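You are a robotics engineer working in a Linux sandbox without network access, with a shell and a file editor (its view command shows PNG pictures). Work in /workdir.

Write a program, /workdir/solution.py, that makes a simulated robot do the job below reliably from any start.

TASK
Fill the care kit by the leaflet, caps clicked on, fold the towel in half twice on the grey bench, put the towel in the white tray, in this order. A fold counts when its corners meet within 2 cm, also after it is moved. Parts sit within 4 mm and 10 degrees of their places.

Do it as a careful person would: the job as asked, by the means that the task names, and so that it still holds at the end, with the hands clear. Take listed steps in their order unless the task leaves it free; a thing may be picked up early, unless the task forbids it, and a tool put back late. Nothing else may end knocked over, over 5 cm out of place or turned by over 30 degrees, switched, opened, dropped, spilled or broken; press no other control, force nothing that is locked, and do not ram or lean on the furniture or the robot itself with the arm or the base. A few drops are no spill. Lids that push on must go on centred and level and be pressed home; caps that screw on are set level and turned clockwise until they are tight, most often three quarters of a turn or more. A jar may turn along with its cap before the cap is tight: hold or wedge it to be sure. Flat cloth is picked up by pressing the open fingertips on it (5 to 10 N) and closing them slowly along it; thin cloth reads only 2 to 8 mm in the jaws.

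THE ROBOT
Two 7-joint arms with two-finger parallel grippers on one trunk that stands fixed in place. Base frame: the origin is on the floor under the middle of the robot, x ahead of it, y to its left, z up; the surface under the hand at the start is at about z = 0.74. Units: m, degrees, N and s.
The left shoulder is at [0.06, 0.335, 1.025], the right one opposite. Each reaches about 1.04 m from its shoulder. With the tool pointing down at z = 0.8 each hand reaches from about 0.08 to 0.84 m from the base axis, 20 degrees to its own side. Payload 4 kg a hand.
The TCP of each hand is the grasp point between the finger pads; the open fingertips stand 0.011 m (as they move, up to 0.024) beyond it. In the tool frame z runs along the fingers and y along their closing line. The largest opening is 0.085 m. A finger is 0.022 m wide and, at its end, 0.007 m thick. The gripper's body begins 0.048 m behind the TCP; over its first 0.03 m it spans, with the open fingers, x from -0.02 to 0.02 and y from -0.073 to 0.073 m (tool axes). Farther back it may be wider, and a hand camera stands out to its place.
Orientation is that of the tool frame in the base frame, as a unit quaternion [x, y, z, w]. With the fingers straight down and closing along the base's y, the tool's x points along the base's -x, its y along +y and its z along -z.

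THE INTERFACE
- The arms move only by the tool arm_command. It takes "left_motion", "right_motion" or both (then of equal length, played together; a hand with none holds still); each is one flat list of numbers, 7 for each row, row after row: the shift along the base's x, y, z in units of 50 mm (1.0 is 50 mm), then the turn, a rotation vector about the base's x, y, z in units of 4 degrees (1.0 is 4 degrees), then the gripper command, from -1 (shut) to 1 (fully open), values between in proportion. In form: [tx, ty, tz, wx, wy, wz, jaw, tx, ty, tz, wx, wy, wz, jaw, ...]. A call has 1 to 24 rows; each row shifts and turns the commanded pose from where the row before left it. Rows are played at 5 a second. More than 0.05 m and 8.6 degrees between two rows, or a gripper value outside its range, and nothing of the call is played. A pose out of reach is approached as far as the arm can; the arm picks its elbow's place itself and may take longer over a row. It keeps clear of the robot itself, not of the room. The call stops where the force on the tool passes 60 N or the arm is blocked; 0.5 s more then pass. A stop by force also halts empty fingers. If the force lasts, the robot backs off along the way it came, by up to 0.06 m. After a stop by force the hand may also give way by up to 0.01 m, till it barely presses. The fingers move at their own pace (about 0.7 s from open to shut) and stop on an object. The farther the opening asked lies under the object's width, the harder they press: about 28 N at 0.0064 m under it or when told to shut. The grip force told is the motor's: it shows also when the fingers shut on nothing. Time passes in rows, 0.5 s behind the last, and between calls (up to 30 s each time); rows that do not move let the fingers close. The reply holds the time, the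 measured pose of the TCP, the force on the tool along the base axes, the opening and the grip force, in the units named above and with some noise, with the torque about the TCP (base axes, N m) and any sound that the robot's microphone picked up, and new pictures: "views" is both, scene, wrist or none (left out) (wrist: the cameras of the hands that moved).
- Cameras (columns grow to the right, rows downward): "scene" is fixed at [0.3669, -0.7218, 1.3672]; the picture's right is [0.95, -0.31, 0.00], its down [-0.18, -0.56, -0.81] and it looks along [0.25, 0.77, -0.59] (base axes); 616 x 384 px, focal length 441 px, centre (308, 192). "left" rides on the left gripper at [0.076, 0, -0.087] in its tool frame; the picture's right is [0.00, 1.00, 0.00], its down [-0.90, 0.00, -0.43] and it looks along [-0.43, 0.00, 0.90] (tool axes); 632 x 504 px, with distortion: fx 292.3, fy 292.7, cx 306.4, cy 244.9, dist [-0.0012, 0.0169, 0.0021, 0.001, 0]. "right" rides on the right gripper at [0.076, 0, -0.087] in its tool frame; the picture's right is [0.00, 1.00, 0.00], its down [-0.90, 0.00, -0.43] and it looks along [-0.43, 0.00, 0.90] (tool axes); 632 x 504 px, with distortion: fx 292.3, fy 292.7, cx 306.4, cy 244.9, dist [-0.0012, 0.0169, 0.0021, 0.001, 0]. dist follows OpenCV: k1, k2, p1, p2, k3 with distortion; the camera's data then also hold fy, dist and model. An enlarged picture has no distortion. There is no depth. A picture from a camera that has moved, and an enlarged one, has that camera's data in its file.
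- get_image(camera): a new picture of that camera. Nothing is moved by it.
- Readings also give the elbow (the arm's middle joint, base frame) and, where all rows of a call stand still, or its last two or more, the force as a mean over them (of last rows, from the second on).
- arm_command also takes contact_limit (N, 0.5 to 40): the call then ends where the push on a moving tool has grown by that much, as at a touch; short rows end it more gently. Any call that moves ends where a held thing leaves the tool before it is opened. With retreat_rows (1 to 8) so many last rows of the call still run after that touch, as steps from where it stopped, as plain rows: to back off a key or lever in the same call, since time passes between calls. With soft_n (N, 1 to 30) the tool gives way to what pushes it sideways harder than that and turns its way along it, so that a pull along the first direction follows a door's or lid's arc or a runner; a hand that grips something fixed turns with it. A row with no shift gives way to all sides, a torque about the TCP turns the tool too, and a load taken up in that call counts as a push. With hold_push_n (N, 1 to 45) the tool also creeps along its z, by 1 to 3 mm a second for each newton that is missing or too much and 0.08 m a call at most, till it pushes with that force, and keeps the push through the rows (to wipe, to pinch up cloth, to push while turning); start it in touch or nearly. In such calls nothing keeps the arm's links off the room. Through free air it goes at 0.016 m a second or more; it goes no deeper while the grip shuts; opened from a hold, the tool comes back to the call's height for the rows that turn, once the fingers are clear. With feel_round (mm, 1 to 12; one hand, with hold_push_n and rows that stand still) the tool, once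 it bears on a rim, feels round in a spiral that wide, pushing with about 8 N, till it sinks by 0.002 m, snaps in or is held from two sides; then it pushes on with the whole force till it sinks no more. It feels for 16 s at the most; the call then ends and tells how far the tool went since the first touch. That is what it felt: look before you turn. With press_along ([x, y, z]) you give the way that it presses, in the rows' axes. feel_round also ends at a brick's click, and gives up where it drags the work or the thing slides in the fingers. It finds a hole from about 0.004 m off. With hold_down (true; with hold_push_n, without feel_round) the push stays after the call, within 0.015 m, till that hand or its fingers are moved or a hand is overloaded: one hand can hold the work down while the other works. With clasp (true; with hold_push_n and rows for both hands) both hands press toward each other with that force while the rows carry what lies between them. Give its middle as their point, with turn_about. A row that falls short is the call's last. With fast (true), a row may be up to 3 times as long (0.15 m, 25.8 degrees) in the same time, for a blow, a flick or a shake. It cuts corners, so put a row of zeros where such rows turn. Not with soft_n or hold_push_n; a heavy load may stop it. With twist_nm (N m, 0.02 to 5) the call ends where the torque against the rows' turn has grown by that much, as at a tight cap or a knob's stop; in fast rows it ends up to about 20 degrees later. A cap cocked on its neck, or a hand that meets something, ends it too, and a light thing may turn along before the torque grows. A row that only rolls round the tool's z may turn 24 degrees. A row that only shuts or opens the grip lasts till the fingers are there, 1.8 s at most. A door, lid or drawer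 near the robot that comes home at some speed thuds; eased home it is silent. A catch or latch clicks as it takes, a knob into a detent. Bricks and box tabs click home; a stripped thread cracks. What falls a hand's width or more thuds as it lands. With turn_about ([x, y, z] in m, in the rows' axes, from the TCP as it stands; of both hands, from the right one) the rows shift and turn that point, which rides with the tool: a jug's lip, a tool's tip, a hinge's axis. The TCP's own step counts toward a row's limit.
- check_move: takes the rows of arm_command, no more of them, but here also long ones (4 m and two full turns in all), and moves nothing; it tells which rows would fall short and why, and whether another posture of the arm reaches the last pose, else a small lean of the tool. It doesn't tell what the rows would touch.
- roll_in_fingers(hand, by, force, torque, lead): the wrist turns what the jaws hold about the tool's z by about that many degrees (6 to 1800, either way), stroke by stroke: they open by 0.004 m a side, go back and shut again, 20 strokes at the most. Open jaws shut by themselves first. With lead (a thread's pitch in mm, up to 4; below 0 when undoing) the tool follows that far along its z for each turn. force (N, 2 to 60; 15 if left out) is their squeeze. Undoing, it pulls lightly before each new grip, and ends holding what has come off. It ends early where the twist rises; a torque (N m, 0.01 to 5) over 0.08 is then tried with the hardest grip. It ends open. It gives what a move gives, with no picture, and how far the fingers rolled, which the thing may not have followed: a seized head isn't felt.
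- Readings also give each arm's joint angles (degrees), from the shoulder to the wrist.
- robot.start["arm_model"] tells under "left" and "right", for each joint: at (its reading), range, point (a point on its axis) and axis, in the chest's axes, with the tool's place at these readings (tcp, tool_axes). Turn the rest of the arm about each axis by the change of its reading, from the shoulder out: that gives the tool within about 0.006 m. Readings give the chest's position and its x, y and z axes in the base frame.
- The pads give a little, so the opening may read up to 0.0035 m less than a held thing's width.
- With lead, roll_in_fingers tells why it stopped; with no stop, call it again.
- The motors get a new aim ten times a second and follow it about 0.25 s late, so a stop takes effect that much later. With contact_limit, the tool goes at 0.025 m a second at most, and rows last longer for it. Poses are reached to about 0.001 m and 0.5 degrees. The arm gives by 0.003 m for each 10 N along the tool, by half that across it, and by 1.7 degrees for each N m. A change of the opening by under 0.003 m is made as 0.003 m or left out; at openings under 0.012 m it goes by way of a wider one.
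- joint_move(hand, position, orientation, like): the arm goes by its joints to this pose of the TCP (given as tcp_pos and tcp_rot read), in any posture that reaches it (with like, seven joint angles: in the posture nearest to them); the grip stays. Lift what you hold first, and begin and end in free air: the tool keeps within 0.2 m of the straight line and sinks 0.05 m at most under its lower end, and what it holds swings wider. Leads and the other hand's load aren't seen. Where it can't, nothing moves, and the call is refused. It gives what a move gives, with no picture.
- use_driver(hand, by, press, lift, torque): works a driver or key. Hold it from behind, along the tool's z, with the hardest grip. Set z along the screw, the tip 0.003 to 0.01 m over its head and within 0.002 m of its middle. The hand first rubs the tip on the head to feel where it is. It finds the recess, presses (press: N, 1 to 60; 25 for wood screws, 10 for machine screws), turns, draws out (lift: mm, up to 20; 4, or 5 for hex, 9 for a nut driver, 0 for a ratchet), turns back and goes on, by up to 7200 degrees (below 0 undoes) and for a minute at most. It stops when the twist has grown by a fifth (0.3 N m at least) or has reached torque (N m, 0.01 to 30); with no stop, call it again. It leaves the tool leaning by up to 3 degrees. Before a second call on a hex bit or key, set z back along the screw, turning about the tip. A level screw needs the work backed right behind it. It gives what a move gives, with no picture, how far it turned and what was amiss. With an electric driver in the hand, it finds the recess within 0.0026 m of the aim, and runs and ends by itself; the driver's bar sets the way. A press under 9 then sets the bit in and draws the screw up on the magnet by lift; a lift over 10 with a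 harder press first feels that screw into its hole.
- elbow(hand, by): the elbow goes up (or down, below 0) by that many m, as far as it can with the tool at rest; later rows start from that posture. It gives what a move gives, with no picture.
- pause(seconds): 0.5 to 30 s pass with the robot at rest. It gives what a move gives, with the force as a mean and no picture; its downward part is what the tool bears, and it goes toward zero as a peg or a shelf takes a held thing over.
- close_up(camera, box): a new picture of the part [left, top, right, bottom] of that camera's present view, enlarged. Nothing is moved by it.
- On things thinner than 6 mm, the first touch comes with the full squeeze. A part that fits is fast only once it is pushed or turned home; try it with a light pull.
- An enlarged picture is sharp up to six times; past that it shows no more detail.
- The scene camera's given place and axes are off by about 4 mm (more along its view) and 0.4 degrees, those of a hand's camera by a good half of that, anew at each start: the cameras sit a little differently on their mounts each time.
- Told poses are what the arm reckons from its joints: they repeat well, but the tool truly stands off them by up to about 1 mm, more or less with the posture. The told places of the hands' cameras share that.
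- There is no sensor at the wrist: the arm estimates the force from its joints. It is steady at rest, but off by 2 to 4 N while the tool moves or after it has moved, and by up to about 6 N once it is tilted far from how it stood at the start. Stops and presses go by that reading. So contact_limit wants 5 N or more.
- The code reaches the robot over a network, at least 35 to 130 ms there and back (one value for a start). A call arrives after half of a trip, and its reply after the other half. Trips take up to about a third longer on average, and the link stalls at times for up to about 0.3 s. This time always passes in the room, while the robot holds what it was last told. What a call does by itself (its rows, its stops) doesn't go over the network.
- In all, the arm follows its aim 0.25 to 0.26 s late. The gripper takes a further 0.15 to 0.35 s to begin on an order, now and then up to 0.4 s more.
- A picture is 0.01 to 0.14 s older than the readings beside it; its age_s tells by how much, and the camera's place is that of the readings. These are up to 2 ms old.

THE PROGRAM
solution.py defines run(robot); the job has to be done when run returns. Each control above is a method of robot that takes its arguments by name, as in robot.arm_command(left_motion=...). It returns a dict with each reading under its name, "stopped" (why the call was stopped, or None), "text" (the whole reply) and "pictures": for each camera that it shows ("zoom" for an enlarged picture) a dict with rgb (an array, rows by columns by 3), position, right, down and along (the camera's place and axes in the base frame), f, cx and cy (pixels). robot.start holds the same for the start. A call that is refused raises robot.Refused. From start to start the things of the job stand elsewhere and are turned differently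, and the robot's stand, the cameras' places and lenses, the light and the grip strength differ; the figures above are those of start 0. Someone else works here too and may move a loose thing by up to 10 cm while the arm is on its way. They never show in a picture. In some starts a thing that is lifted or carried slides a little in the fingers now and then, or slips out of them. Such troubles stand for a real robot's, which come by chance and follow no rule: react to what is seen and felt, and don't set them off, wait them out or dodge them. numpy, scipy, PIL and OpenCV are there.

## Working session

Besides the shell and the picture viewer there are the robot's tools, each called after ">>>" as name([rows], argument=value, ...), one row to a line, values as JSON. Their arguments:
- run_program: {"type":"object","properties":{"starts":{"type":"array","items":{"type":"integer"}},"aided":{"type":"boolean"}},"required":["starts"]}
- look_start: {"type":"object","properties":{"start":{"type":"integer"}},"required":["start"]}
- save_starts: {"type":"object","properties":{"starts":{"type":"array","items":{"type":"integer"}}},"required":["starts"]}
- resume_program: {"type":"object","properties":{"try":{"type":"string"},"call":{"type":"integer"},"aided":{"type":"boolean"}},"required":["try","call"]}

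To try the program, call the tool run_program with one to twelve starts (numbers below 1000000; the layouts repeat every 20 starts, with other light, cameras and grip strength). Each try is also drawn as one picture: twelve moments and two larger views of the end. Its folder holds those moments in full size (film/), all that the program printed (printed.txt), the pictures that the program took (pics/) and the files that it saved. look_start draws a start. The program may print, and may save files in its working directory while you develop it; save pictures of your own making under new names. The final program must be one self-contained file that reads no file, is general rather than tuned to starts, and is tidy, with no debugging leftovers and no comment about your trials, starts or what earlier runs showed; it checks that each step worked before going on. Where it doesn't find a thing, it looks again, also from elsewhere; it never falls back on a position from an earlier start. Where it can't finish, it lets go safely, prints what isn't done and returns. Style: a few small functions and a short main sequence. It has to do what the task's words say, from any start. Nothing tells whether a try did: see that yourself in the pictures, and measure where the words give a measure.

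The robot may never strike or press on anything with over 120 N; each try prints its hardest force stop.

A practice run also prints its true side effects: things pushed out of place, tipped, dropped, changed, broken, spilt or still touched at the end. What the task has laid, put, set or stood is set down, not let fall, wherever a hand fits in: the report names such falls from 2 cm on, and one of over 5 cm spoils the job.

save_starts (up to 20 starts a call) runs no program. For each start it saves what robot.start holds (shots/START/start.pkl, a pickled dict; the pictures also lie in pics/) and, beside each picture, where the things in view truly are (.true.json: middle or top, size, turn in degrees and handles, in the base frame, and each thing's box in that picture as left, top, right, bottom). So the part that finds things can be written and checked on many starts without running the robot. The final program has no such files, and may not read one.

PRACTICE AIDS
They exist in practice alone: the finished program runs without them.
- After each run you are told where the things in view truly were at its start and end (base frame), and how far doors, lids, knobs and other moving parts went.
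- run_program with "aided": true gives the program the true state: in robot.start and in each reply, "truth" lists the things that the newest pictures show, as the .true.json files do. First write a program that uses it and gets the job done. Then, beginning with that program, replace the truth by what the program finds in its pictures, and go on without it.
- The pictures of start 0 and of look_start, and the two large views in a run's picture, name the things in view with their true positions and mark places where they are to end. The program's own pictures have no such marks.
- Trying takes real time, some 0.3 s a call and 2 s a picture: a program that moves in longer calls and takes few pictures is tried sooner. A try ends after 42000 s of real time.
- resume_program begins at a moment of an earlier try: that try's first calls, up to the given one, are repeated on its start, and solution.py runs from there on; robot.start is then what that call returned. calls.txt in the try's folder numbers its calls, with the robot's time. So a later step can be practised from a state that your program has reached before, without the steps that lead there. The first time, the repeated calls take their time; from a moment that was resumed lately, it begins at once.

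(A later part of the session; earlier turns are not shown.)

```bash
cd /workdir && cat src/d_fold.py src/e_main.py
```

```text
class Pinches:
    """Both hands upright on a line of the towel. The line's angle is the bearing from the right hand to the left."""
    length = TOWEL_SIDE - BITE

    def __init__(self, centre, angle, span, end_centre):
        self.span, self.turn, self.room = span, {}, 0.155
        for hand in HANDS:
            ends = [(a, easy_yaw(hand, self.point(hand, c, a))) for c, a in ((centre, angle), (end_centre, 90))]
            twist = {turn: max(abs(a + turn - easy) for a, easy in ends) for turn in range(-360, 541, 180)}
            outward = [turn for turn in twist if (turn % 360 == 180) == (hand == "left") and twist[turn] < 140]
            turn = min(outward or twist, key=twist.get)
            self.turn[hand] = min([turn + skew for skew in (0, 15, -15, 30, -30, 45, -45)], key=lambda t: max(
                18, np.linalg.norm(self.leant(hand, self.point(hand, centre, angle), 0.0, angle + t, np.zeros(2), BITE)[4:6])))
            self.room = self.room if outward else 0.22

    def point(self, hand, centre, angle):
        return centre + SIDE[hand] * self.span / 2 * heading(angle)

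    @staticmethod
    def leant(hand, xy, up, yaw, lean, opening):
        """The pose, leant further as the arm's reach needs; open fingertips stay level."""
        away = unit(xy - SHOULDER[hand][:2])
        p = within_reach(hand, touch_pose(xy, up, yaw, lean, opening), heading(yaw) * np.sign(heading(yaw) @ away) if opening else away)
        return touch_pose(xy, up, yaw, p[4:6], opening)

    def poses(self, centre, angle, up, opening=0.0, tilt=(0.0, 0.0)):
        """The hands lean apart as they need room."""
        apart = np.clip((self.room - self.span) * 160, 0, 18)
        return {h: self.leant(h, self.point(h, centre, angle), up, angle + turn,
                              tilt - SIDE[h] * apart * heading(angle + turn) * np.sign(heading(turn)[0]), opening)
                for h, turn in self.turn.items()}

    def hanging(self, x, y, up):
        return self.poses(np.array([x, y - 0.4 * max(0.26 - self.span, 0.0)]), 90, up, tilt=X * np.clip((x - 0.26) * 200, -20, 0))


class Faces:
    """Both hands on the corners of an edge, which they hold from the sides by its faces."""
    length = TOWEL_SIDE - AHEAD
    span = TOWEL_SIDE - 2 * DEPTH - 0.012

    def poses(self, centre, angle, up, turned):
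        """The hands roll, so that the towel leaves them ahead (turned 0), downward (1) or backward (2)."""
        tilt = TILT + np.interp(turned, [0.0, 1.0, 1.5], [0, 10, -5])
        return {h: easy_face_pose(h, centre + SIDE[h] * self.span / 2 * heading(angle), up, angle - 90, tilt, 80 * turned, 8 * turned)
                for h in HANDS}

    def hanging(self, x, y, up):
        return self.poses(np.array([x, y]), 90, up, 1.0)


def laying_way(centre, angle):
    """Poses of the right hand, which holds the folded towel by its corners, from over a place till it lies there."""
    diagonal = heading(angle + 45)
    end = Corner("right", centre - 0.098 * diagonal, angle).point(*STACK_GRIP)
    way = [easy_face_pose("right", end + 0.158 * along * diagonal, 0.017 + 0.147 * rise, angle + 45 * turned, 38 + 7 * turned, 90 * turned)
           for along, rise, turned in ((1.0, 1.8, 1.0), (1.0, 1.0, 1.0), (0.7, 0.8, 0.85), (0.4, 0.58, 0.55), (0.15, 0.3, 0.2), (0.0, 0.0, 0.0))]
    return [{"right": p} for p in way]


class Towel:
    def __init__(self, arms):
        self.arms = arms
        self.front = self.left = self.spot = None

    # ------------------------------------------------------------ looking

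    def view(self, target, distance, yaw, lean=9.0, off_axis=16.5, outward=None, **others):
        """The left hand's picture of a place on the bench."""
        p = within_reach("left", view_pose("left", at_height(target, BENCH_Z), distance, yaw, lean, off_axis), outward)
        self.arms.move({"left": p, **others}, step=0.05, rest=1, views="wrist")
        return self.arms.seen("left")

    def survey_bench(self):
        """Measure the bench's front and left edges, and the left camera's mounting."""
        for target, yaw in (((0.42, 0.28), 270), ((0.35, 0.25), 180), ((0.45, 0.5), 270), ((0.45, 0.1), 270)):
            pictures = [self.view(target, 0.52, yaw)]
            guess = find_bench(pictures[0])
            if guess is None:
                continue
            pictures += [self.view(guess[:2] + place, 0.26, yaw, 0, 20, X)
                         for place, yaw in (((0.14, -0.05), 270), ((0.07, -0.1), 180), ((0.14, -0.06), 90))]
            corner, mount, share = fit_edges(bench_edges, [dict(p, rgb=p["rgb"][..., 2:].repeat(3, axis=2)) for p in pictures],
                                             guess, np.zeros(6), 0.012)
            print("bench", corner.round(4).tolist(), (mount * 1000).round(1), round(share, 2))
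            if share > 0.6:
                self.arms.mount["left"] = mount
                self.front, self.left = from_frame(corner, [0.0, -0.15])[0], from_frame(corner, [0.12, 0.0])[1]
                self.spot = np.array([np.clip(0.36, self.front + 0.035, self.front + 0.085) + TOWEL_SIDE / 2, self.left - 0.17])
                return
        raise Failed("the bench's edges were not found")

    def park(self, y):
        """The right hand's waiting pose. A twisted arm is lifted and brought there at once."""
        arms, p = self.arms, pose([0.48, y, BENCH_Z + 0.28], 205)
        if arms.twisted("right"):
            here = arms.pose["right"]
            arms.go("right", within_reach("right", changed(here, -0.04 * np.r_[Y, 0.0], z=max(here[2], BENCH_Z + 0.22), opening=OPEN)), step=0.05)
            arms.untwist("right", p)
        return p

    def shape(self, picture, centre, half):
        """Outline and area of the towel round a place. Beyond the bench's edges, the floor is of a warm colour too."""
        plan = Plan(centre, half, 0.001, BENCH_Z + 0.003)
        on_bench = (plan.points[..., 0] > self.front + 0.003) & (plan.points[..., 1] < self.left - 0.003)
        return outline(plan, plan.draw(picture, warmth(picture)) > np.where(on_bench, 0.45, 0.85))

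    def shape_below(self, place, distance):
        """The towel's outline round a place, seen from straight above."""
        points = self.shape(self.view(place, distance, 270, 0, 20, X), place, 0.7 * distance)[0]
        self.note("find")
        if points is None:
            raise Spoilt("the towel is not where it should be")
        return points

    def look(self, centre, room=0.0):
        """Outline and area of the towel, seen from above."""
        yaw = min((180, 270), key=lambda y: abs(y - self.arms.pose["left"][3]))
        picture = self.view(centre, 0.45, yaw, right=self.park(min(centre[1] - 0.38, -0.25) - room))
        self.arms.untwist("right")
        return self.shape(picture, centre, 0.35)

    def locate(self):
        """The towel's outline and area from right above it. It is looked for where it is laid out, then round about."""
        for place in self.spot + [(0.0, -0.02), (0.0, -0.25), (0.2, 0.0), (-0.15, 0.0)]:
            points, area = self.look(place)
            if area > 0.004:
                middle = points.mean(axis=0)
                return self.look(middle) if np.linalg.norm(middle - place) > 0.08 else (points, area)
        raise Failed("the towel was not found on the bench")

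    def find(self, corner, reach):
        """The corner as it is seen from straight above."""
        tip = tip_near(self.shape_below(corner.point(0.02, 0.02), 0.24), corner.place, heading(corner.angle - SIDE[corner.hand] * 45), reach)
        if tip is None:
            raise Spoilt("a corner is not where it should be")
        return Corner(corner.hand, tip.place, wrap(bearing(tip.inward) + SIDE[corner.hand] * 45))

    # ------------------------------------------------------------ handling cloth

    def sweep(self, poses, opening, sides):
        """Work the fingers slowly to an opening while one fingertip of each hand keeps its place."""
        paths, steps = {}, int(max(abs(opening - p[6]) for p in poses.values()) / 0.007) + 1
        for h, p in poses.items():
            gaps = p[6] + np.clip(np.arange(-1, steps + 2) / steps, 0, 1) * (opening - p[6])
            sway = 0.0006 * rotation(p).apply([1.0, 0.0, 0.0])
            paths[h] = [changed(opened(p, gaps[k], sides[h]), sway * (k % 2), opening=gaps[k + 1]) for k in range(steps + 2)]
        if self.arms.play(paths):
            self.arms.move({h: path[-1] for h, path in paths.items()}, rest=2)

    def press(self, poses, force):
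        """Set the fingertips down. Returns the poses in which they press with that force."""
        arms = self.arms
        arms.move({h: changed(p, 0.025 * UP) for h, p in poses.items()}, step=0.025, rest=2)
        free = {h: arms.force(h)[2] for h in poses}
        poses = {h: changed(p, -(0.001 + 0.0003 * force) * UP) for h, p in poses.items()}
        arms.move({h: changed(p, 0.012 * UP) for h, p in poses.items()}, poses, step=0.02, rest=2)
        return {h: changed(p, np.clip((arms.force(h)[2] - free[h] - force) * 0.0003, -0.003, 0.006) * UP) for h, p in poses.items()}

    def glide(self, *goals, speed=0.02, rest=0, **options):
        """Move through the goals with a gentle start and stop, so that the towel does not swing."""
        hands = list(goals[0])
        nodes = np.array([[self.arms.pose[h] for h in hands]] + [[goal[h] for h in hands] for goal in goals])
        spans = np.abs(np.diff(nodes, axis=0))
        cost = np.maximum(np.linalg.norm(spans[..., :3], axis=-1) / speed,
                          (spans[..., 3] + np.linalg.norm(spans[..., 4:6], axis=-1)) / 8).max(axis=1)
        run = np.r_[0, np.cumsum(cost + 1e-6)]
        pace = np.r_[np.convolve(np.ones(int(np.ceil(run[-1]))), np.ones(4) / 4), np.zeros(rest)]
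        reached = np.cumsum(pace) / pace.sum() * run[-1]
        return self.arms.play({h: [np.array([np.interp(r, run, column) for column in nodes[:, k].T]) for r in reached]
                               for k, h in enumerate(hands)}, **options)

    def gripping(self, hand):
        return self.arms.pose[hand][6] == 0.0 and self.arms.width(hand) > 0.0005

    def carry(self, *goals, **options):
        """Glide with the towel in every hand that moves."""
        why = self.glide(*goals, **options)
        if why or not all(map(self.gripping, goals[0])):
            raise Spoilt(why or "the towel is not in the fingers")

    def let_go(self, hands, opening):
        """Open the fingers, draw them back and go up."""
        arms = self.arms
        arms.move({h: changed(arms.pose[h], opening=opening) for h in hands}, rest=1)
        back = {h: changed(arms.pose[h], -0.05 * rotation(arms.pose[h]).apply(UP)) for h in hands}
        arms.move(back, {h: within_reach(h, changed(p, 0.05 * UP)) for h, p in back.items()}, step=0.025)

    def withdraw(self, uppers, way=0.035, rise=0.003):
        """Lift the upper fingers, which are on these sides, and draw the lower ones out from under the towel."""
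        arms = self.arms
        self.sweep({h: arms.pose[h] for h in uppers}, 0.018, {h: -side for h, side in uppers.items()})
        back = {h: within_reach(h, changed(arms.pose[h], at_height(-way * unit(arms.pose[h][4:6]), rise))) for h in uppers}
        arms.move(back, step=0.012)
        arms.move({h: within_reach(h, changed(p, 0.08 * UP)) for h, p in back.items()}, rest=1)
        self.note("off")

    def put_down(self):
        """Let go of the towel, in the middle of the free part of the bench if the hands hold it up, and go up."""
        arms = self.arms
        shut = [h for h in HANDS if arms.pose[h][6] == 0.0]
        ends = [fingertip(arms.pose[h]) for h in shut if self.gripping(h)]
        if any(end[2] > BENCH_Z + 0.04 for end in ends):
            middle = np.mean(ends, axis=0)
            shift = at_height(self.spot - middle[:2], 0.0)
            self.glide(*[{h: within_reach(h, changed(arms.pose[h], step)) for h in shut} for step in (
                0.04 * UP, shift - 0.06 * np.r_[X, 0.0] + 0.04 * UP, shift + np.r_[0.06 * X, BENCH_Z + 0.05 - middle[2]])], speed=0.03)
        if shut:
            self.let_go(shut, 0.05)

    def push(self, stops, force):
        """Set the left hand's open fingertips on the towel and take it through the stops, each a dict of poses by hand."""
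        arms, start = self.arms, stops[0]["left"]
        arms.go("left", changed(start, 0.1 * UP), step=0.05)
        arms.untwist("left")
        sunk = self.press({"left": start}, force)["left"][:3] - start[:3]
        self.glide(*[dict(stop, left=changed(stop["left"], sunk)) for stop in stops], speed=0.015)
        arms.go("left", changed(stops[-1]["left"], 0.02 * UP), changed(stops[-1]["left"], 0.08 * UP), step=0.03)
        self.note("slid")

    def take_left(self, x, layers):
        """The left hand, held nearly flat, gets a finger under what sticks out over the left edge, and shuts on it.
        If that is not as thick as so many layers, it lets go again. Returns whether it holds them."""
        arms, low = self.arms, -0.026 - 0.0035 * layers

        def under(out, up, tilt=FLAT):
            return face_pose("left", np.array([x, self.left + out]), up, 0.0, 0.07, tilt)

        arms.go("left", under(0.05, 0.09, 40), under(0.065, 0.03), under(0.055, low), step=0.04)
        arms.go("left", under(LIP, low), under(LIP, 0.001), step=0.012, rest=1)
        self.note("under")
        self.sweep({"left": arms.pose["left"]}, 0.0, {"left": -1.0})
        arms.go("left", arms.pose["left"], rest=1)
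        self.note("gripped")
        if THICKNESS[layers][0] < arms.width("left") < THICKNESS[layers][1]:
            return True
        self.sweep({"left": arms.pose["left"]}, 0.03, {"left": -1.0})
        arms.go("left", under(0.06, -0.01), under(0.065, 0.03), under(0.05, 0.09, 40), step=0.025)
        return False

    def take_layers(self, corner, layers, overhang, ahead):
        """Push a corner of the folded towel out over the left edge, turned to be its near left one, and take all layers there.
        Returns the corner's place."""
        for more in (0.0, 0.007):
            end = Corner("left", np.array([max(corner.place[0], self.front + 0.05), self.left + overhang + more]), 0.0)
            yaw = 270 if corner.angle < 45 else 90
            self.push([{"left": pad_pose(c.point(0.06, 0.055), layers, c.angle, yaw)} for c in (corner, end)], 6.0)
            if self.take_left(end.place[0] + ahead, layers):
                return end.place
            corner = end
        raise Spoilt("the left hand did not get all layers")

    def take_right(self, corner):
        """The left hand pinches the right side edge up. The right hand looks at the corner that then hangs free
        from two sides, and shuts on it."""
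        arms, yaw = self.arms, 270 + corner.angle
        pinch = touch_pose(corner.point(0.07 + BITE / 2, 0.028), PLY, yaw, (0.0, 0.0), BITE)
        lifted = touch_pose(corner.point(0.065, 0.028), 0.095, yaw, -35 * heading(corner.angle + 90), 0.0)
< truncated lines 261-285 >
... changed(grip, opening=0.0), rest=1)
        self.note("rightgrip")
        self.let_go(["left"], 0.04)
        self.carry({"right": easy_face_pose("right", corner.point(AHEAD - 0.01, DEPTH + 0.01), 0.022, corner.angle)})

    # ------------------------------------------------------------ spreading

    def raised(self, hold, centre, angle):
        """The way up from two pinches to where the towel hangs free."""
        top = np.array([self.front + 0.08, self.spot[1]])
        return [hold.poses(centre + share * (top - centre), angle + share * (90 - angle), up)
                for share, up in ((0.3, 0.16), (0.65, 0.26))] + [hold.hanging(*top, hold.length + 0.047)]

    def approach(self, hold, centre, angle):
        """The way to just above two pinches."""
        poses = hold.poses(centre, angle, 0.1, BITE)
        return {h: within_reach(h, changed(p, at_height(0.03 * SIDE[h] * heading(angle), 0.08))) for h, p in poses.items()}, poses

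    def choose_grip(self, options, skip):
        """The best pair of tips that the hands can take and lay out, after skipping so many."""
        usable = []
        for worth, grip in options[:12]:
            centre, angle, span, _ = grip.line()
            hold = Pinches(centre, angle, span, self.spot)
            ok = self.arms.reaches(*self.approach(hold, centre, angle), hold.poses(centre, angle, 0.0, BITE), *self.raised(hold, centre, angle))
            print("option", round(worth, 2), (centre * 1000).round().tolist(), round(angle), round(span, 3), hold.turn, ok)
            usable += [(grip, hold)] * ok
            if len(usable) > skip:
                break
        if not usable:
            raise Failed("the towel shows no edge that the hands can take")
        return usable[-1]

    def comb(self, hold):
        """Pull the hanging towel taut between the hands, and draw it onto the bench over the front edge."""
        arms, y, top = self.arms, self.spot[1], hold.length + 0.047
        self.note("lifted")
        before = hold.span - np.linalg.norm(fingertip(arms.pose["left"]) - fingertip(arms.pose["right"]))
        hold.span += 0.12
        arms.move(hold.hanging(self.front + 0.08, y, top), step=0.005, contact_limit=5)
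        hold.span = before + np.linalg.norm(fingertip(arms.pose["left"]) - fingertip(arms.pose["right"])) - 0.005
        print("span", round(hold.span, 3))
        self.carry(hold.hanging(self.front + 0.06, y, top))
        self.carry(*[hold.hanging(self.front + x, y, up) for x, up in ((-0.035, top - 0.02), (-0.035, top - 0.11), (0.12, 0.09))],
                   hold.hanging(self.spot[0] - TOWEL_SIDE / 2 + hold.length - 0.015, y, 0.055), rest=1)
        self.note("drawn")

    def lay_out(self, grip, hold):
        """Pinch the towel up by two tips, comb it and let go. The inner fingers keep their place as they shut."""
        arms = self.arms
        above, near = self.approach(hold, *grip.line()[:2])
        arms.move(above, step=0.05)
        for hand in HANDS:
            arms.untwist(hand)
        arms.move(near, step=0.05, rest=2, views="wrist")
        grip.ends = {h: t.quality > 0.1 and tip_near(self.shape(arms.seen(h), t.place, 0.16)[0], t.place, t.inward, 0.015) or t
                     for h, t in grip.ends.items()}
        centre, angle, hold.span, inward = grip.line()
        poses = self.press(hold.poses(centre, angle, PLY / 2, BITE, inward * np.degrees(PLY / BITE)), PRESS)
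        self.note("pressed")
        self.sweep(poses, 0.0, {h: np.round(rotation(p).apply([0.0, 1.0, 0.0])[:2] @ inward * 0.7) for h, p in poses.items()})
        self.note("shut")
        hold.span -= 0.008
        self.carry(hold.poses(centre + inward * BITE / 2, angle, 0.04), speed=0.02)
        self.carry(*self.raised(hold, centre, angle), speed=0.04)
        self.comb(hold)
        self.glide(hold.hanging(arms.pose["left"][0] + 0.02, self.spot[1], 0.005), rest=1)
        self.let_go(HANDS, 0.06)

    def spread(self):
        """Lay the towel out till its near right corner is clean. Returns that corner."""
        best, stalled, combed = 0.0, 0, False
        for _ in range(4):
            points, area = self.locate()
            self.note(f"look area {area:.4f}")
            best, stalled = max(best, area), 0 if area > best + 0.003 or area > 0.078 else stalled + 1
            found = [t for t in tips(points) if t.place[0] > self.front + 0.003 and t.place[1] < self.left - 0.003]
            print([((t.place * 1000).round().tolist(), round(t.angle), round(float(t.quality), 2)) for t in found if t.angle < 125])
            corner = clean_corner(points, found)
            if corner and area > 0.052:
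                return corner
            try:
                self.lay_out(*self.choose_grip(ranked(points, found, combed), stalled // 2 % 2))
                combed = True
            except Spoilt as trouble:
                print("SPOILT", trouble)
                self.put_down()
                combed = False
        raise Failed("the towel could not be spread out")

    # ------------------------------------------------------------ folding

    def bring_out(self):
        """While the right hand holds the near right corner, push the left end far out over the bench's edge, where a hem unrolls,
        draw it back and wipe the near edge taut. Returns the x of that edge if the left corner then sticks out as it should."""
        here, x = self.arms.pose["right"], max(0.31, self.front + 0.06)
        held = fingertip(here)[:2]
        points = self.shape_below(held + [0.03, 0.19], 0.33)
        end = points[(points @ (X - Y)).argmin()]
        angle = np.clip(bearing(end - held + AHEAD * X) - 90, -25, 25)
        pad = Corner("left", end, angle).point(0.06, 0.085)
        offset = to_frame(np.r_[held, angle], pad)
        print("   end", (end * 1000).round().tolist(), round(angle), (offset * 1000).round().tolist())
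        if offset[1] < 0.085:
            raise Spoilt("the near edge is too short")
        out, back = [{"right": easy_face_pose("right", place, 0.022, 0.0), "left": pad_pose(place + offset, 1)} for place in
                     np.array([(x + AHEAD, self.left - 0.015 - offset[1]), (x + AHEAD, self.left + OVERHANG + DEPTH - TOWEL_SIDE)])]
        wiped = dict(back, left=pad_pose(np.array([x + AHEAD + offset[0] + 0.014, self.left + 0.004]), 1))
        self.push([{"right": here, "left": pad_pose(pad, 1, angle)}, out, back, wiped], 5.0)
        points = self.shape_below(np.array([x + 0.02, self.left - 0.01]), 0.24)
        edge = points[np.abs(points[:, 1] - self.left + 0.012) < 0.008, 0].min(initial=9.0)
        overhang = points[np.abs(points[:, 0] - edge - AHEAD) < 0.008, 1].max(initial=-9.0) - self.left
        print("   edge", round(edge - x, 3), "overhang", round(overhang, 3))
        return edge if 0.012 < overhang < 0.04 and abs(edge - x) < 0.04 else None

    def take_edge(self, right):
        """Take the near corners by their faces, the right one first, and lift the towel."""
        arms, hold = self.arms, Faces()
        self.take_right(self.find(right, 0.03))
        self.note("right off")
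        for _ in range(3):
            x = self.bring_out()
            if x and self.take_left(x + AHEAD, 1):
                break
        else:
            raise Spoilt("the left corner does not come out")
        self.note("left off")
        ends = [fingertip(arms.pose[h])[:2] for h in HANDS]
        centre, angle, top = np.mean(ends, axis=0), bearing(ends[0] - ends[1]), np.array([self.front + 0.08, self.spot[1]])
        self.carry({h: changed(arms.pose[h], 0.015 * UP) for h in HANDS}, hold.poses(centre, angle, 0.04, 0.0))
        self.note("held")
        self.carry(*[hold.poses(centre + share * (top - centre), angle + share * (90 - angle), up, turned)
                     for share, up, turned in ((0.3, 0.16, 0.8), (1.0, hold.length + 0.047, 1.0))], speed=0.04)
        return hold

    def first_fold(self, hold):
        """Draw the towel onto the bench and lay its far edge, which the hands hold, onto the near one. If its corners
        are not clean, it is laid back. The hands stop short by what the corners creep on when they are let go."""
        arms, radius = self.arms, TOWEL_SIDE / 2 - AHEAD
        self.comb(hold)
        near = {h: fingertip(arms.pose[h])[:2] + (0.045 - hold.length) * X + SIDE[h] * 0.02 * Y for h in HANDS}
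        uneven = (hold.span + 0.005 + 2 * DEPTH - TOWEL_SIDE) / 2

        def arc(turn):
            left, right = near["left"] + 0.01 * X, near["right"] + 0.001 * X
            along, ahead = unit(left - right), AHEAD + radius * (1 + heading(turn)[0])
            return hold.poses((left + right) / 2 - ahead * across(along) + uneven * along, bearing(along),
                              0.011 + 0.7 * radius * heading(turn)[1], np.interp(turn, [8, 45, 75, 170], [1.5, 1.0, 1.0, 0.0]))

        for turns, reach in (((45, 60, 75, 90, 105), 0.09), ((120, 140), 0.04)):
            self.carry(*map(arc, turns), rest=1, views="wrist")
            self.note("arc")
            seen = {h: outermost(self.shape(arms.seen(h), near[h], 0.16)[0], Corner(h, near[h], 0.0), reach) for h in HANDS}
            near = {h: place for h, (place, _) in seen.items()}
            self.note("near", seen)
        if max(gap for _, gap in seen.values()) > 0.013 or not 0.272 < np.linalg.norm(near["left"] - near["right"]) < 0.31 \
                or abs(uneven) > 0.008:
            self.carry(*map(arc, (120, 90, 60, 45, 25, 8)), speed=0.03)
            raise Spoilt("the corners are not clean")
        self.carry(arc(155), arc(168), arc(180), speed=0.012, rest=1)
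        self.note("landed")
        self.withdraw(SIDE)

    def second_fold(self, ahead=0.032):
        """Push the left end over the bench's edge, grip it there and lay it onto the right end. Returns the corners' place."""
        arms = self.arms
        points, area = self.look(self.spot - 0.075 * X, 0.3)
        corners = quad(points)
        self.note("FOLD1")
        print("quad", (corners * 1000).round().tolist(), np.round(cv2.minAreaRect((points * 1000).astype(np.float32))[1]), round(area, 4))
        angle = bearing(corners[0] - corners[1]) - 90
        end = self.take_layers(Corner("left", self.find(Corner("left", corners[0], angle), 0.03).place, angle), 2, OVERHANG, ahead)
        self.note("left off")
        start, near = fingertip(arms.pose["left"])[:2], end - (TOWEL_SIDE - 0.008) * Y

        def arc(turn):
            angle = bearing(end - near) - 90
            goal = Corner("right", near, angle).point(ahead, end[1] - start[1])
            return {"left": face_pose("left", start + (goal - start) * (1 - heading(turn)[0]) / 2, 0.014 + 0.105 * heading(turn)[1],
                                      angle * turn / 180, 0.0, np.clip(90 - turn, -40, FLAT))}

        for turns, reach in ((range(15, 106, 15), 0.06), ((120, 135, 150), 0.03)):
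            self.carry(*map(arc, turns), rest=1, views="wrist")
            self.note("arc2")
            seen = tip_near(self.shape(arms.seen("left"), near, 0.16)[0], near, unit(X + Y), reach)
            near = seen.place + [0.002, 0.003] if seen else near
            self.note("stack", near)
        self.carry(arc(165), arc(180), speed=0.012, rest=1)
        self.note("over")
        self.withdraw({"left": -1.0})
        return near

    def pick_folded(self, near):
        """Turn the folded towel's corners out over the left edge, and take them with the left hand."""
        corners = self.find(Corner("right", near, 0.0), 0.03)
        self.note("FOLD2")
        self.take_layers(Corner("left", corners.place, corners.angle + 90), 4, 0.037, AHEAD)
        self.note("left off")

    def hand_over(self):
        """Lift the folded towel, and pass it to the right hand, which takes it just below the left one."""
        arms = self.arms
        start, top = fingertip(arms.pose["left"])[:2], np.array([max(0.4, self.front + 0.12), self.left - 0.22])
        self.carry(*[{"left": face_pose("left", start + share * (top - start), up, 0.0, 0.0, tilt, roll)}
                     for share, up, tilt, roll in ((0.0, 0.02, FLAT, 0), (0.1, 0.08, 60, 20), (0.35, 0.19, 45, 70), (1.0, 0.29, 45, 90))], speed=0.03)
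        grip = face_pose("right", top, 0.29, 0.0, 0.0, 45, 90)
        grip = changed(grip, rotation(grip).apply([0.017, 0.0, STACK_GRIP[1] - AHEAD]))
        arms.go("right", changed(grip, rotation(grip).apply(-0.07 * UP), opening=0.07), step=0.05)
        self.note("offered")
        arms.go("right", changed(grip, opening=0.07), step=0.02, rest=1)
        arms.go("right", grip, rest=1)
        self.note("both")
        if arms.width("right") < THICKNESS[4][0]:
            self.let_go(["right"], 0.07)
            raise Spoilt("the right hand did not get all layers")
        self.let_go(["left"], 0.03)
        arms.go("left", changed(arms.pose["left"], 0.08 * np.r_[Y, 0.0]))
        self.note("passed")

    def lay_in(self, tray):
        """Lay the towel that hangs in the right hand into the tray's empty part, the hand clear of the foam's side."""
        arms, centre = self.arms, from_frame(tray, POCKET)
        easy = easy_yaw("right", centre)
        ways = [laying_way(centre, easy - 157 + wrap(tray[2] + side - easy + 157)) for side in (0, 90, -90)]

        def strain(way):
            poses = [goal["right"] for goal in way]
            return max(abs(stretch("right", p) - 0.48) for p in poses) + max(abs(p[3] - easy) for p in poses) / 1500

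        print("ways", [round(strain(way), 2) for way in ways])
        way = next((way for way in sorted(ways, key=strain) if arms.reaches(*way) or print("   way", arms.checked[:300])), None)
        if way is None:
            raise Spoilt("the tray is out of reach")
        self.carry(way[0], speed=0.03, rest=2)
        self.note("overtray")
        self.carry(*way[1:], speed=0.018, rest=1)
        self.note("laid")
        self.withdraw({"right": -1.0}, 0.045, 0.01)


# ---------------------------------------------------------------- the job

def fold_and_stow(towel, kit, undone):
    """Fold the towel twice and lay it in the tray. What goes wrong is put down and begun anew."""
    towel.survey_bench()
    for _ in range(4):
        undone[:] = STEPS[1:]
        try:
            towel.first_fold(towel.take_edge(towel.spread()))
            towel.pick_folded(towel.second_fold())
            undone.pop(0)
            tray = kit.locate_tray()
            towel.hand_over()
            towel.lay_in(tray)
            return undone.clear()
        except Spoilt as trouble:
            print("Beginning anew:", trouble)
            towel.put_down()
    raise Failed("the towel went wrong again and again")


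def run(robot):
    arms = Arms(robot)
    kit, towel, undone = Kit(arms), Towel(arms), list(STEPS)
    try:
        kit.fill()
        fold_and_stow(towel, kit, undone)
    except (Failed, robot.Refused) as why:
        print(f"Not done: {', '.join(undone)} ({why}).")
```

```bash
cd /workdir && sed -n 255,290p src/d_fold.py; cat exp_towel10.py; cat dev.py
```

```text
    def take_right(self, corner):
        """The left hand pinches the right side edge up. The right hand looks at the corner that then hangs free
        from two sides, and shuts on it."""
        arms, yaw = self.arms, 270 + corner.angle
        pinch = touch_pose(corner.point(0.07 + BITE / 2, 0.028), PLY, yaw, (0.0, 0.0), BITE)
        lifted = touch_pose(corner.point(0.065, 0.028), 0.095, yaw, -35 * heading(corner.angle + 90), 0.0)
        tip = at_height(corner.point(0.03, -0.017), BENCH_Z + 0.035)

        def round_tip(back, *shifts):
            p = face_pose("right", tip, 0.0, corner.angle, 0.0, 55, -65, back)
            return [changed(p, tip + rotation(p).apply(np.add([AHEAD, 0.0, DEPTH], shift)) - fingertip(p), opening=0.07) for shift in shifts]

        wait, *views = eased("right", lambda back: round_tip(back, (0.03, 0.0, -0.13), (-0.01, 0.025, -0.07), (-0.01, -0.025, -0.07)))
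        arms.move({"left": changed(pinch, 0.08 * UP), "right": wait}, step=0.05)
        self.sweep(self.press({"left": pinch}, PRESS), 0.0, {"left": -1.0})
        self.carry({"left": lifted})
        pictures, pixels = [], []
        for view in views:
            arms.go("right", view, step=0.025, rest=2, views="wrist")
            self.note("flank")
            wide = arms.seen("right")
            pictures.append(arms.close_up("right", wide, tip, 0.055))
            pixels.append(lowest_point(pictures[-1], bench_colour(wide), tip, 0.05))
        expected, (tip, miss) = tip, triangulate(pictures, pixels, tip)
        print("   flank", ((tip - expected) * 1000).round().tolist(), round(miss * 1000, 1))
        self.note("tip", tip)
        if miss > 0.004 or np.linalg.norm(tip - expected) > 0.05 or tip[2] < BENCH_Z + 0.01:
            raise Spoilt("no corner hangs from the left hand")
        before, grip = eased("right", lambda back: round_tip(back, (0.0, 0.0, -0.05), (0.0, 0.0, 0.0)))
        arms.go("right", before, grip, step=0.015, rest=1, contact_limit=15)
        arms.go("right", changed(grip, opening=0.0), rest=1)
        self.note("rightgrip")
        self.let_go(["left"], 0.04)
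        self.carry({"right": easy_face_pose("right", corner.point(AHEAD - 0.01, DEPTH + 0.01), 0.022, corner.angle)})

    # ------------------------------------------------------------ spreading
import sys; sys.path.insert(0,'/workdir')
import os, sol, dev, json, pickle, glob
from sol import *
dev.install(sol)
CFG={}
def corners(self):
    t=dev.truth(self.arms.reply,'towel') or dev.PICS.get('truth')
    return np.array(t['own_corners'])
def nearest(self,p):
    c=corners(self); return c[np.linalg.norm(c-p,axis=1).argmin()]
def in_tool(p,c): return rotation(p).inv().apply(c-fingertip(p))
mm=lambda v:(np.asarray(v)*1000).round().astype(int).tolist()
# tag: (hand whose fingertips the scene camera enlarges, hand cameras to enlarge)
SHOTS={'shut':(None,[]),'lifted':('left',[]),'flank':(None,[]),'under':(None,[]),'gripped':('left',[]),'FOLD1':(None,[]),'FOLD2':(None,['left']),'slid':('left',[]),
       'landed':('right',[]),'over':('left',[]),'offered':('left',[]),'both':('left',[]),'look':(None,[]),'END':(None,['right']),
       'overtray':(None,[]),'laid':('right',[]),'off':(None,[]),'find':(None,[]),'arc':(None,[]),'arc2':(None,[]),'drawn':(None,[]),'passed':('right',[])}
def note(self,tag,value=None):
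    arms=self.arms; c=corners(self); arms.mount['scene']=np.zeros(6); CFG['towel']=self
    if tag=='tip': return dev.log('   flank err',mm(value-nearest(self,value)))
    if tag.endswith(' off'):
        p=arms.pose[tag.split()[0]]; d=np.linalg.norm(c-fingertip(p),axis=1)
        return dev.log('   ',tag,[mm(in_tool(p,k)) for k in c[d<max(0.075,d.min()+1e-6)]])
    if tag=='near':
        b=c[np.argsort(c[:,2])[:2]]; b=b[np.argsort(-b[:,1])]
        return dev.log('   near err',[(mm(value[h][0]-b[k,:2]),'z',mm(b[k,2]-0.74),'gap',mm(value[h][1])) for k,h in enumerate(HANDS)],mm(np.linalg.norm(value['left'][0]-value['right'][0])))
    if tag=='stack':
        return dev.log('   stack err',[mm(value-k[:2]) for k in c[np.argsort(c[:,1])[:2]]])
    dev.note(self,tag); tag=tag.split()[0]
    if tag=='look':
        CFG.setdefault('t0',arms.reply['t'])
        if arms.reply['t']-CFG['t0']>LIMIT: raise Failed('dev time limit')
    if tag not in SHOTS: return
    who,cams=SHOTS[tag]; pics={h:p for h,p in (arms.reply.get('pictures') or {}).items() if h in HANDS}; zoom={}
    point=fingertip(arms.pose[who]) if who else c.mean(axis=0)
    if who or tag=='off':
        zoom['scene']=arms.close_up('scene',arms.robot.start['pictures']['scene'],point-0.02*UP,0.13 if who else 0.18)
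    for h in cams:
        if h in pics: zoom[h]=arms.close_up(h,arms.seen(h),c.mean(axis=0),0.04)
    n=len(glob.glob('snap_*.pkl'))
    pickle.dump(dict(tag=tag,t=arms.reply['t'],wide={h:remounted(p,arms.mount[h]) for h,p in pics.items()},zoom=zoom,corners=c,pose={h:p.copy() for h,p in arms.pose.items()}),open(f'snap_{n:02d}_{tag}.pkl','wb'))
Towel.note=note
real_lay_out=Towel.lay_out
def lay_out(self,grip,hold):
    CFG['passes']+=1
    if CFG['passes']==1 and CFG['v']=='B':
        grip.inset={'left':0.024,'right':0.026}; angle=grip.line()[1]
        yaw=225+(bearing(grip.ends['left'].inward)-225+90)%180-90; hold.turn['left']=yaw-angle; poses=hold.poses; dev.log('straddle yaw',yaw)
        def radial(centre,angle,up,opening=0.,tilt=(0.,0.)):
            d=poses(centre,angle,up,opening,tilt); lean=0 if opening else tilt-np.clip((0.19-hold.span)*160,0,15)*heading(angle)
            d['left']=hold.leant('left',hold.point('left',centre,angle),up,angle+hold.turn['left'],lean+np.zeros(2),0.056 if opening else 0.); return d
        hold.poses=radial; hold.room=0.2
    hold.span=grip.line()[2]
    real_lay_out(self,grip,hold)
Towel.lay_out=lay_out
real_survey=Towel.survey_bench
def survey_bench(self):
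    dev.log('KIT done',self.arms.reply['t'],CFG['v']); real_survey(self)
Towel.survey_bench=survey_bench
real_lay_in=Towel.lay_in
def lay_in(self,tray):
    real_lay_in(self,tray); arms=self.arms; c=corners(self).mean(axis=0)
    arms.go('right',within_reach('right',changed(arms.pose['right'],z=BENCH_Z+0.17)))
    arms.go('right',within_reach('right',view_pose('right',at_height(c,BENCH_Z),0.28,arms.pose['right'][3],0,20)),rest=1,views='wrist')
    self.note('END'); dev.log('in tray',mm(to_frame(tray,corners(self))-POCKET))
Towel.lay_in=lay_in
def run(robot):
    s=dev.start_no(); dev.watch(robot,None); dev.count_pics(robot); CFG.clear(); CFG.update(v=STARTS.get(s,os.environ.get('V','B')),passes=0)
    sol.run(robot)
LIMIT=170
STARTS={100:'A',108:'A',110:'A',103:'A',107:'A',115:'A',101:'B',105:'B',111:'B',112:'B',106:'B',119:'B'}
import time, json, glob, os, sys, numpy as np, cv2
T0=time.time()
LOG=open('log.txt','a') if 'runs/' in os.getcwd() else sys.stdout
def log(*a):
    print(*a,file=LOG,flush=True)
def truth(r,name,key='centre'):
    for x in r.get('truth') or []:
        if x['name']==name and key in x: return x
def note(self,tag):
    r=self.arms.reply; t=truth(r,'towel')
    log(f"{tag:10s} t{r['t']:.1f} real{time.time()-T0:.0f} stop={str(r['stopped'])[:40]}",*[f"|{h[0]} {np.round(r[h+'_tcp_pos'],3).tolist()} F{r[h+'_force']} w{r[h+'_gripper_width']*1000:.1f}" for h in('left','right')])
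    if t: log('     ',(np.array(t['own_corners'])*1000-[0,0,740]).round().astype(int).tolist(),t['lies_open'],t['top_z'])
def loadpic(f):
    d=json.load(open(f[:-4]+'.json')); d={k:(np.array(v) if isinstance(v,list) else v) for k,v in d.items()}
    d['rgb']=cv2.imread(f)[:,:,::-1].copy(); return d
def start_no():
    return int(os.getcwd().split('start')[-1])
BENCH={0:(.748,-.236),1:(.648,-.286),2:(.698,-.336),3:(.748,-.336),4:(.698,-.286),5:(.598,-.336),6:(.748,-.186),7:(.798,-.386),8:(.598,-.336),9:(.748,-.236),10:(.598,-.386),11:(.598,-.386),12:(.598,-.336),13:(.698,-.336),14:(.698,-.286),15:(.648,-.336),16:(.748,-.336),17:(.748,-.236),18:(.648,-.186),19:(.648,-.286)}
def install(sol):
    sol.print=log
    if hasattr(sol,'Towel'): sol.Towel.note=note
    if hasattr(sol,'Kit'): sol.Kit.note=kitnote
    play=sol.Arms.play
    def p(self,paths,**o):
        why=play(self,paths,**o)
        if why and 'as was asked' not in why:
            log('!!',why,{h:np.round(v[-1],3).tolist() for h,v in paths.items()}); (lambda *a: None)('!!',[l for l in self.reply['text'].split('\n') if not any(k in l for k in('chest','torque','elbow:','grip','tcp_rot'))])
        return why
    sol.Arms.play=p
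def watch(robot,arms):
    """log every call with a sound, and things that moved while not held (aided only)"""
    TR={t['name']:t for t in robot.start.get('truth') or [] if 'centre' in t}; HELD={}
    cmd=robot.arm_command; JL=open('joints.jsonl','a')
    def arm_command(**k):
        r=cmd(**k)
        JL.write(json.dumps({'t':r['t'],'stop':r['stopped'],'opt':{a:b for a,b in k.items() if 'motion' not in a},'rows':max(len(v) for a,v in k.items() if 'motion' in a)//7,**{h:{'p':r[h+'_tcp_pos'],'q':r[h+'_tcp_rot'],'j':r[h+'_joint angles'],'e':r[h+'_elbow'],'f':r[h+'_force'],'w':r[h+'_gripper_width']} for h in('left','right') if h+'_motion' in k},'text':r['text'].split('\n')[:2]})+'\n'); JL.flush()
        snd=[l for l in r['text'].split('\n') if 'heard' in l]
        if snd: log('   ',snd,r['t'])
        for t in r.get('truth') or []:
            if 'centre' not in t or t['name']=='towel': continue
            old=TR.get(t['name']); TR[t['name']]=t; n=t['name']
            rel=np.subtract(t['centre'],r['right_tcp_pos'])
            if np.linalg.norm(rel[:2])<0.012 and r['right_grip_force']>8: TR[n]=None
            elif old and np.linalg.norm(np.subtract(old['centre'],t['centre']))>0.003: log('  MOVED',n,old['centre'],t['centre'],old['yaw'],t['yaw'],t['tilt'],'t',r['t'],'tcp',r['right_tcp_pos'])
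        return r
    robot.arm_command=arm_command

def kitnote(self,part,shift):
    import kd,sol
    r=self.arms.reply; a=truth(r,kd.NAMES[part.name])
    if not a: return
    if part.onto: b=np.array(truth(r,kd.NAMES[part.onto])['centre'][:2])
    else: return log('  true tilt',a['tilt'])
    R=sol.rotation(self.arms.pose['right']).inv()
    log('  aimerr',(R.apply(sol.at_height(shift[:2]-(b-a['centre'][:2]),0.))*1000).round(1)[:2].tolist(),a['tilt'])

PICS={}
def count_pics(robot):
    """keep the newest truth, so that pictures can be paired with it"""
    for name in('arm_command','get_image','close_up'):
        def wrap(f):
            def g(**k):
                r=f(**k)
                if r.get('pictures'): PICS.update(r['pictures']); PICS['truth']=truth(r,'towel') or PICS.get('truth')
                return r
            return g
        setattr(robot,name,wrap(getattr(robot,name)))
def snap(arms,tag,hand,corner,out):
    import pickle
    n=len(glob.glob('snap_*.pkl'))
    pickle.dump(dict(tag=tag,hand=hand,corner=corner,out=out,wide=PICS[hand],zoom=PICS['zoom'],truth=truth(arms.reply,'towel')),open(f'snap_{n:02d}.pkl','wb'))
```

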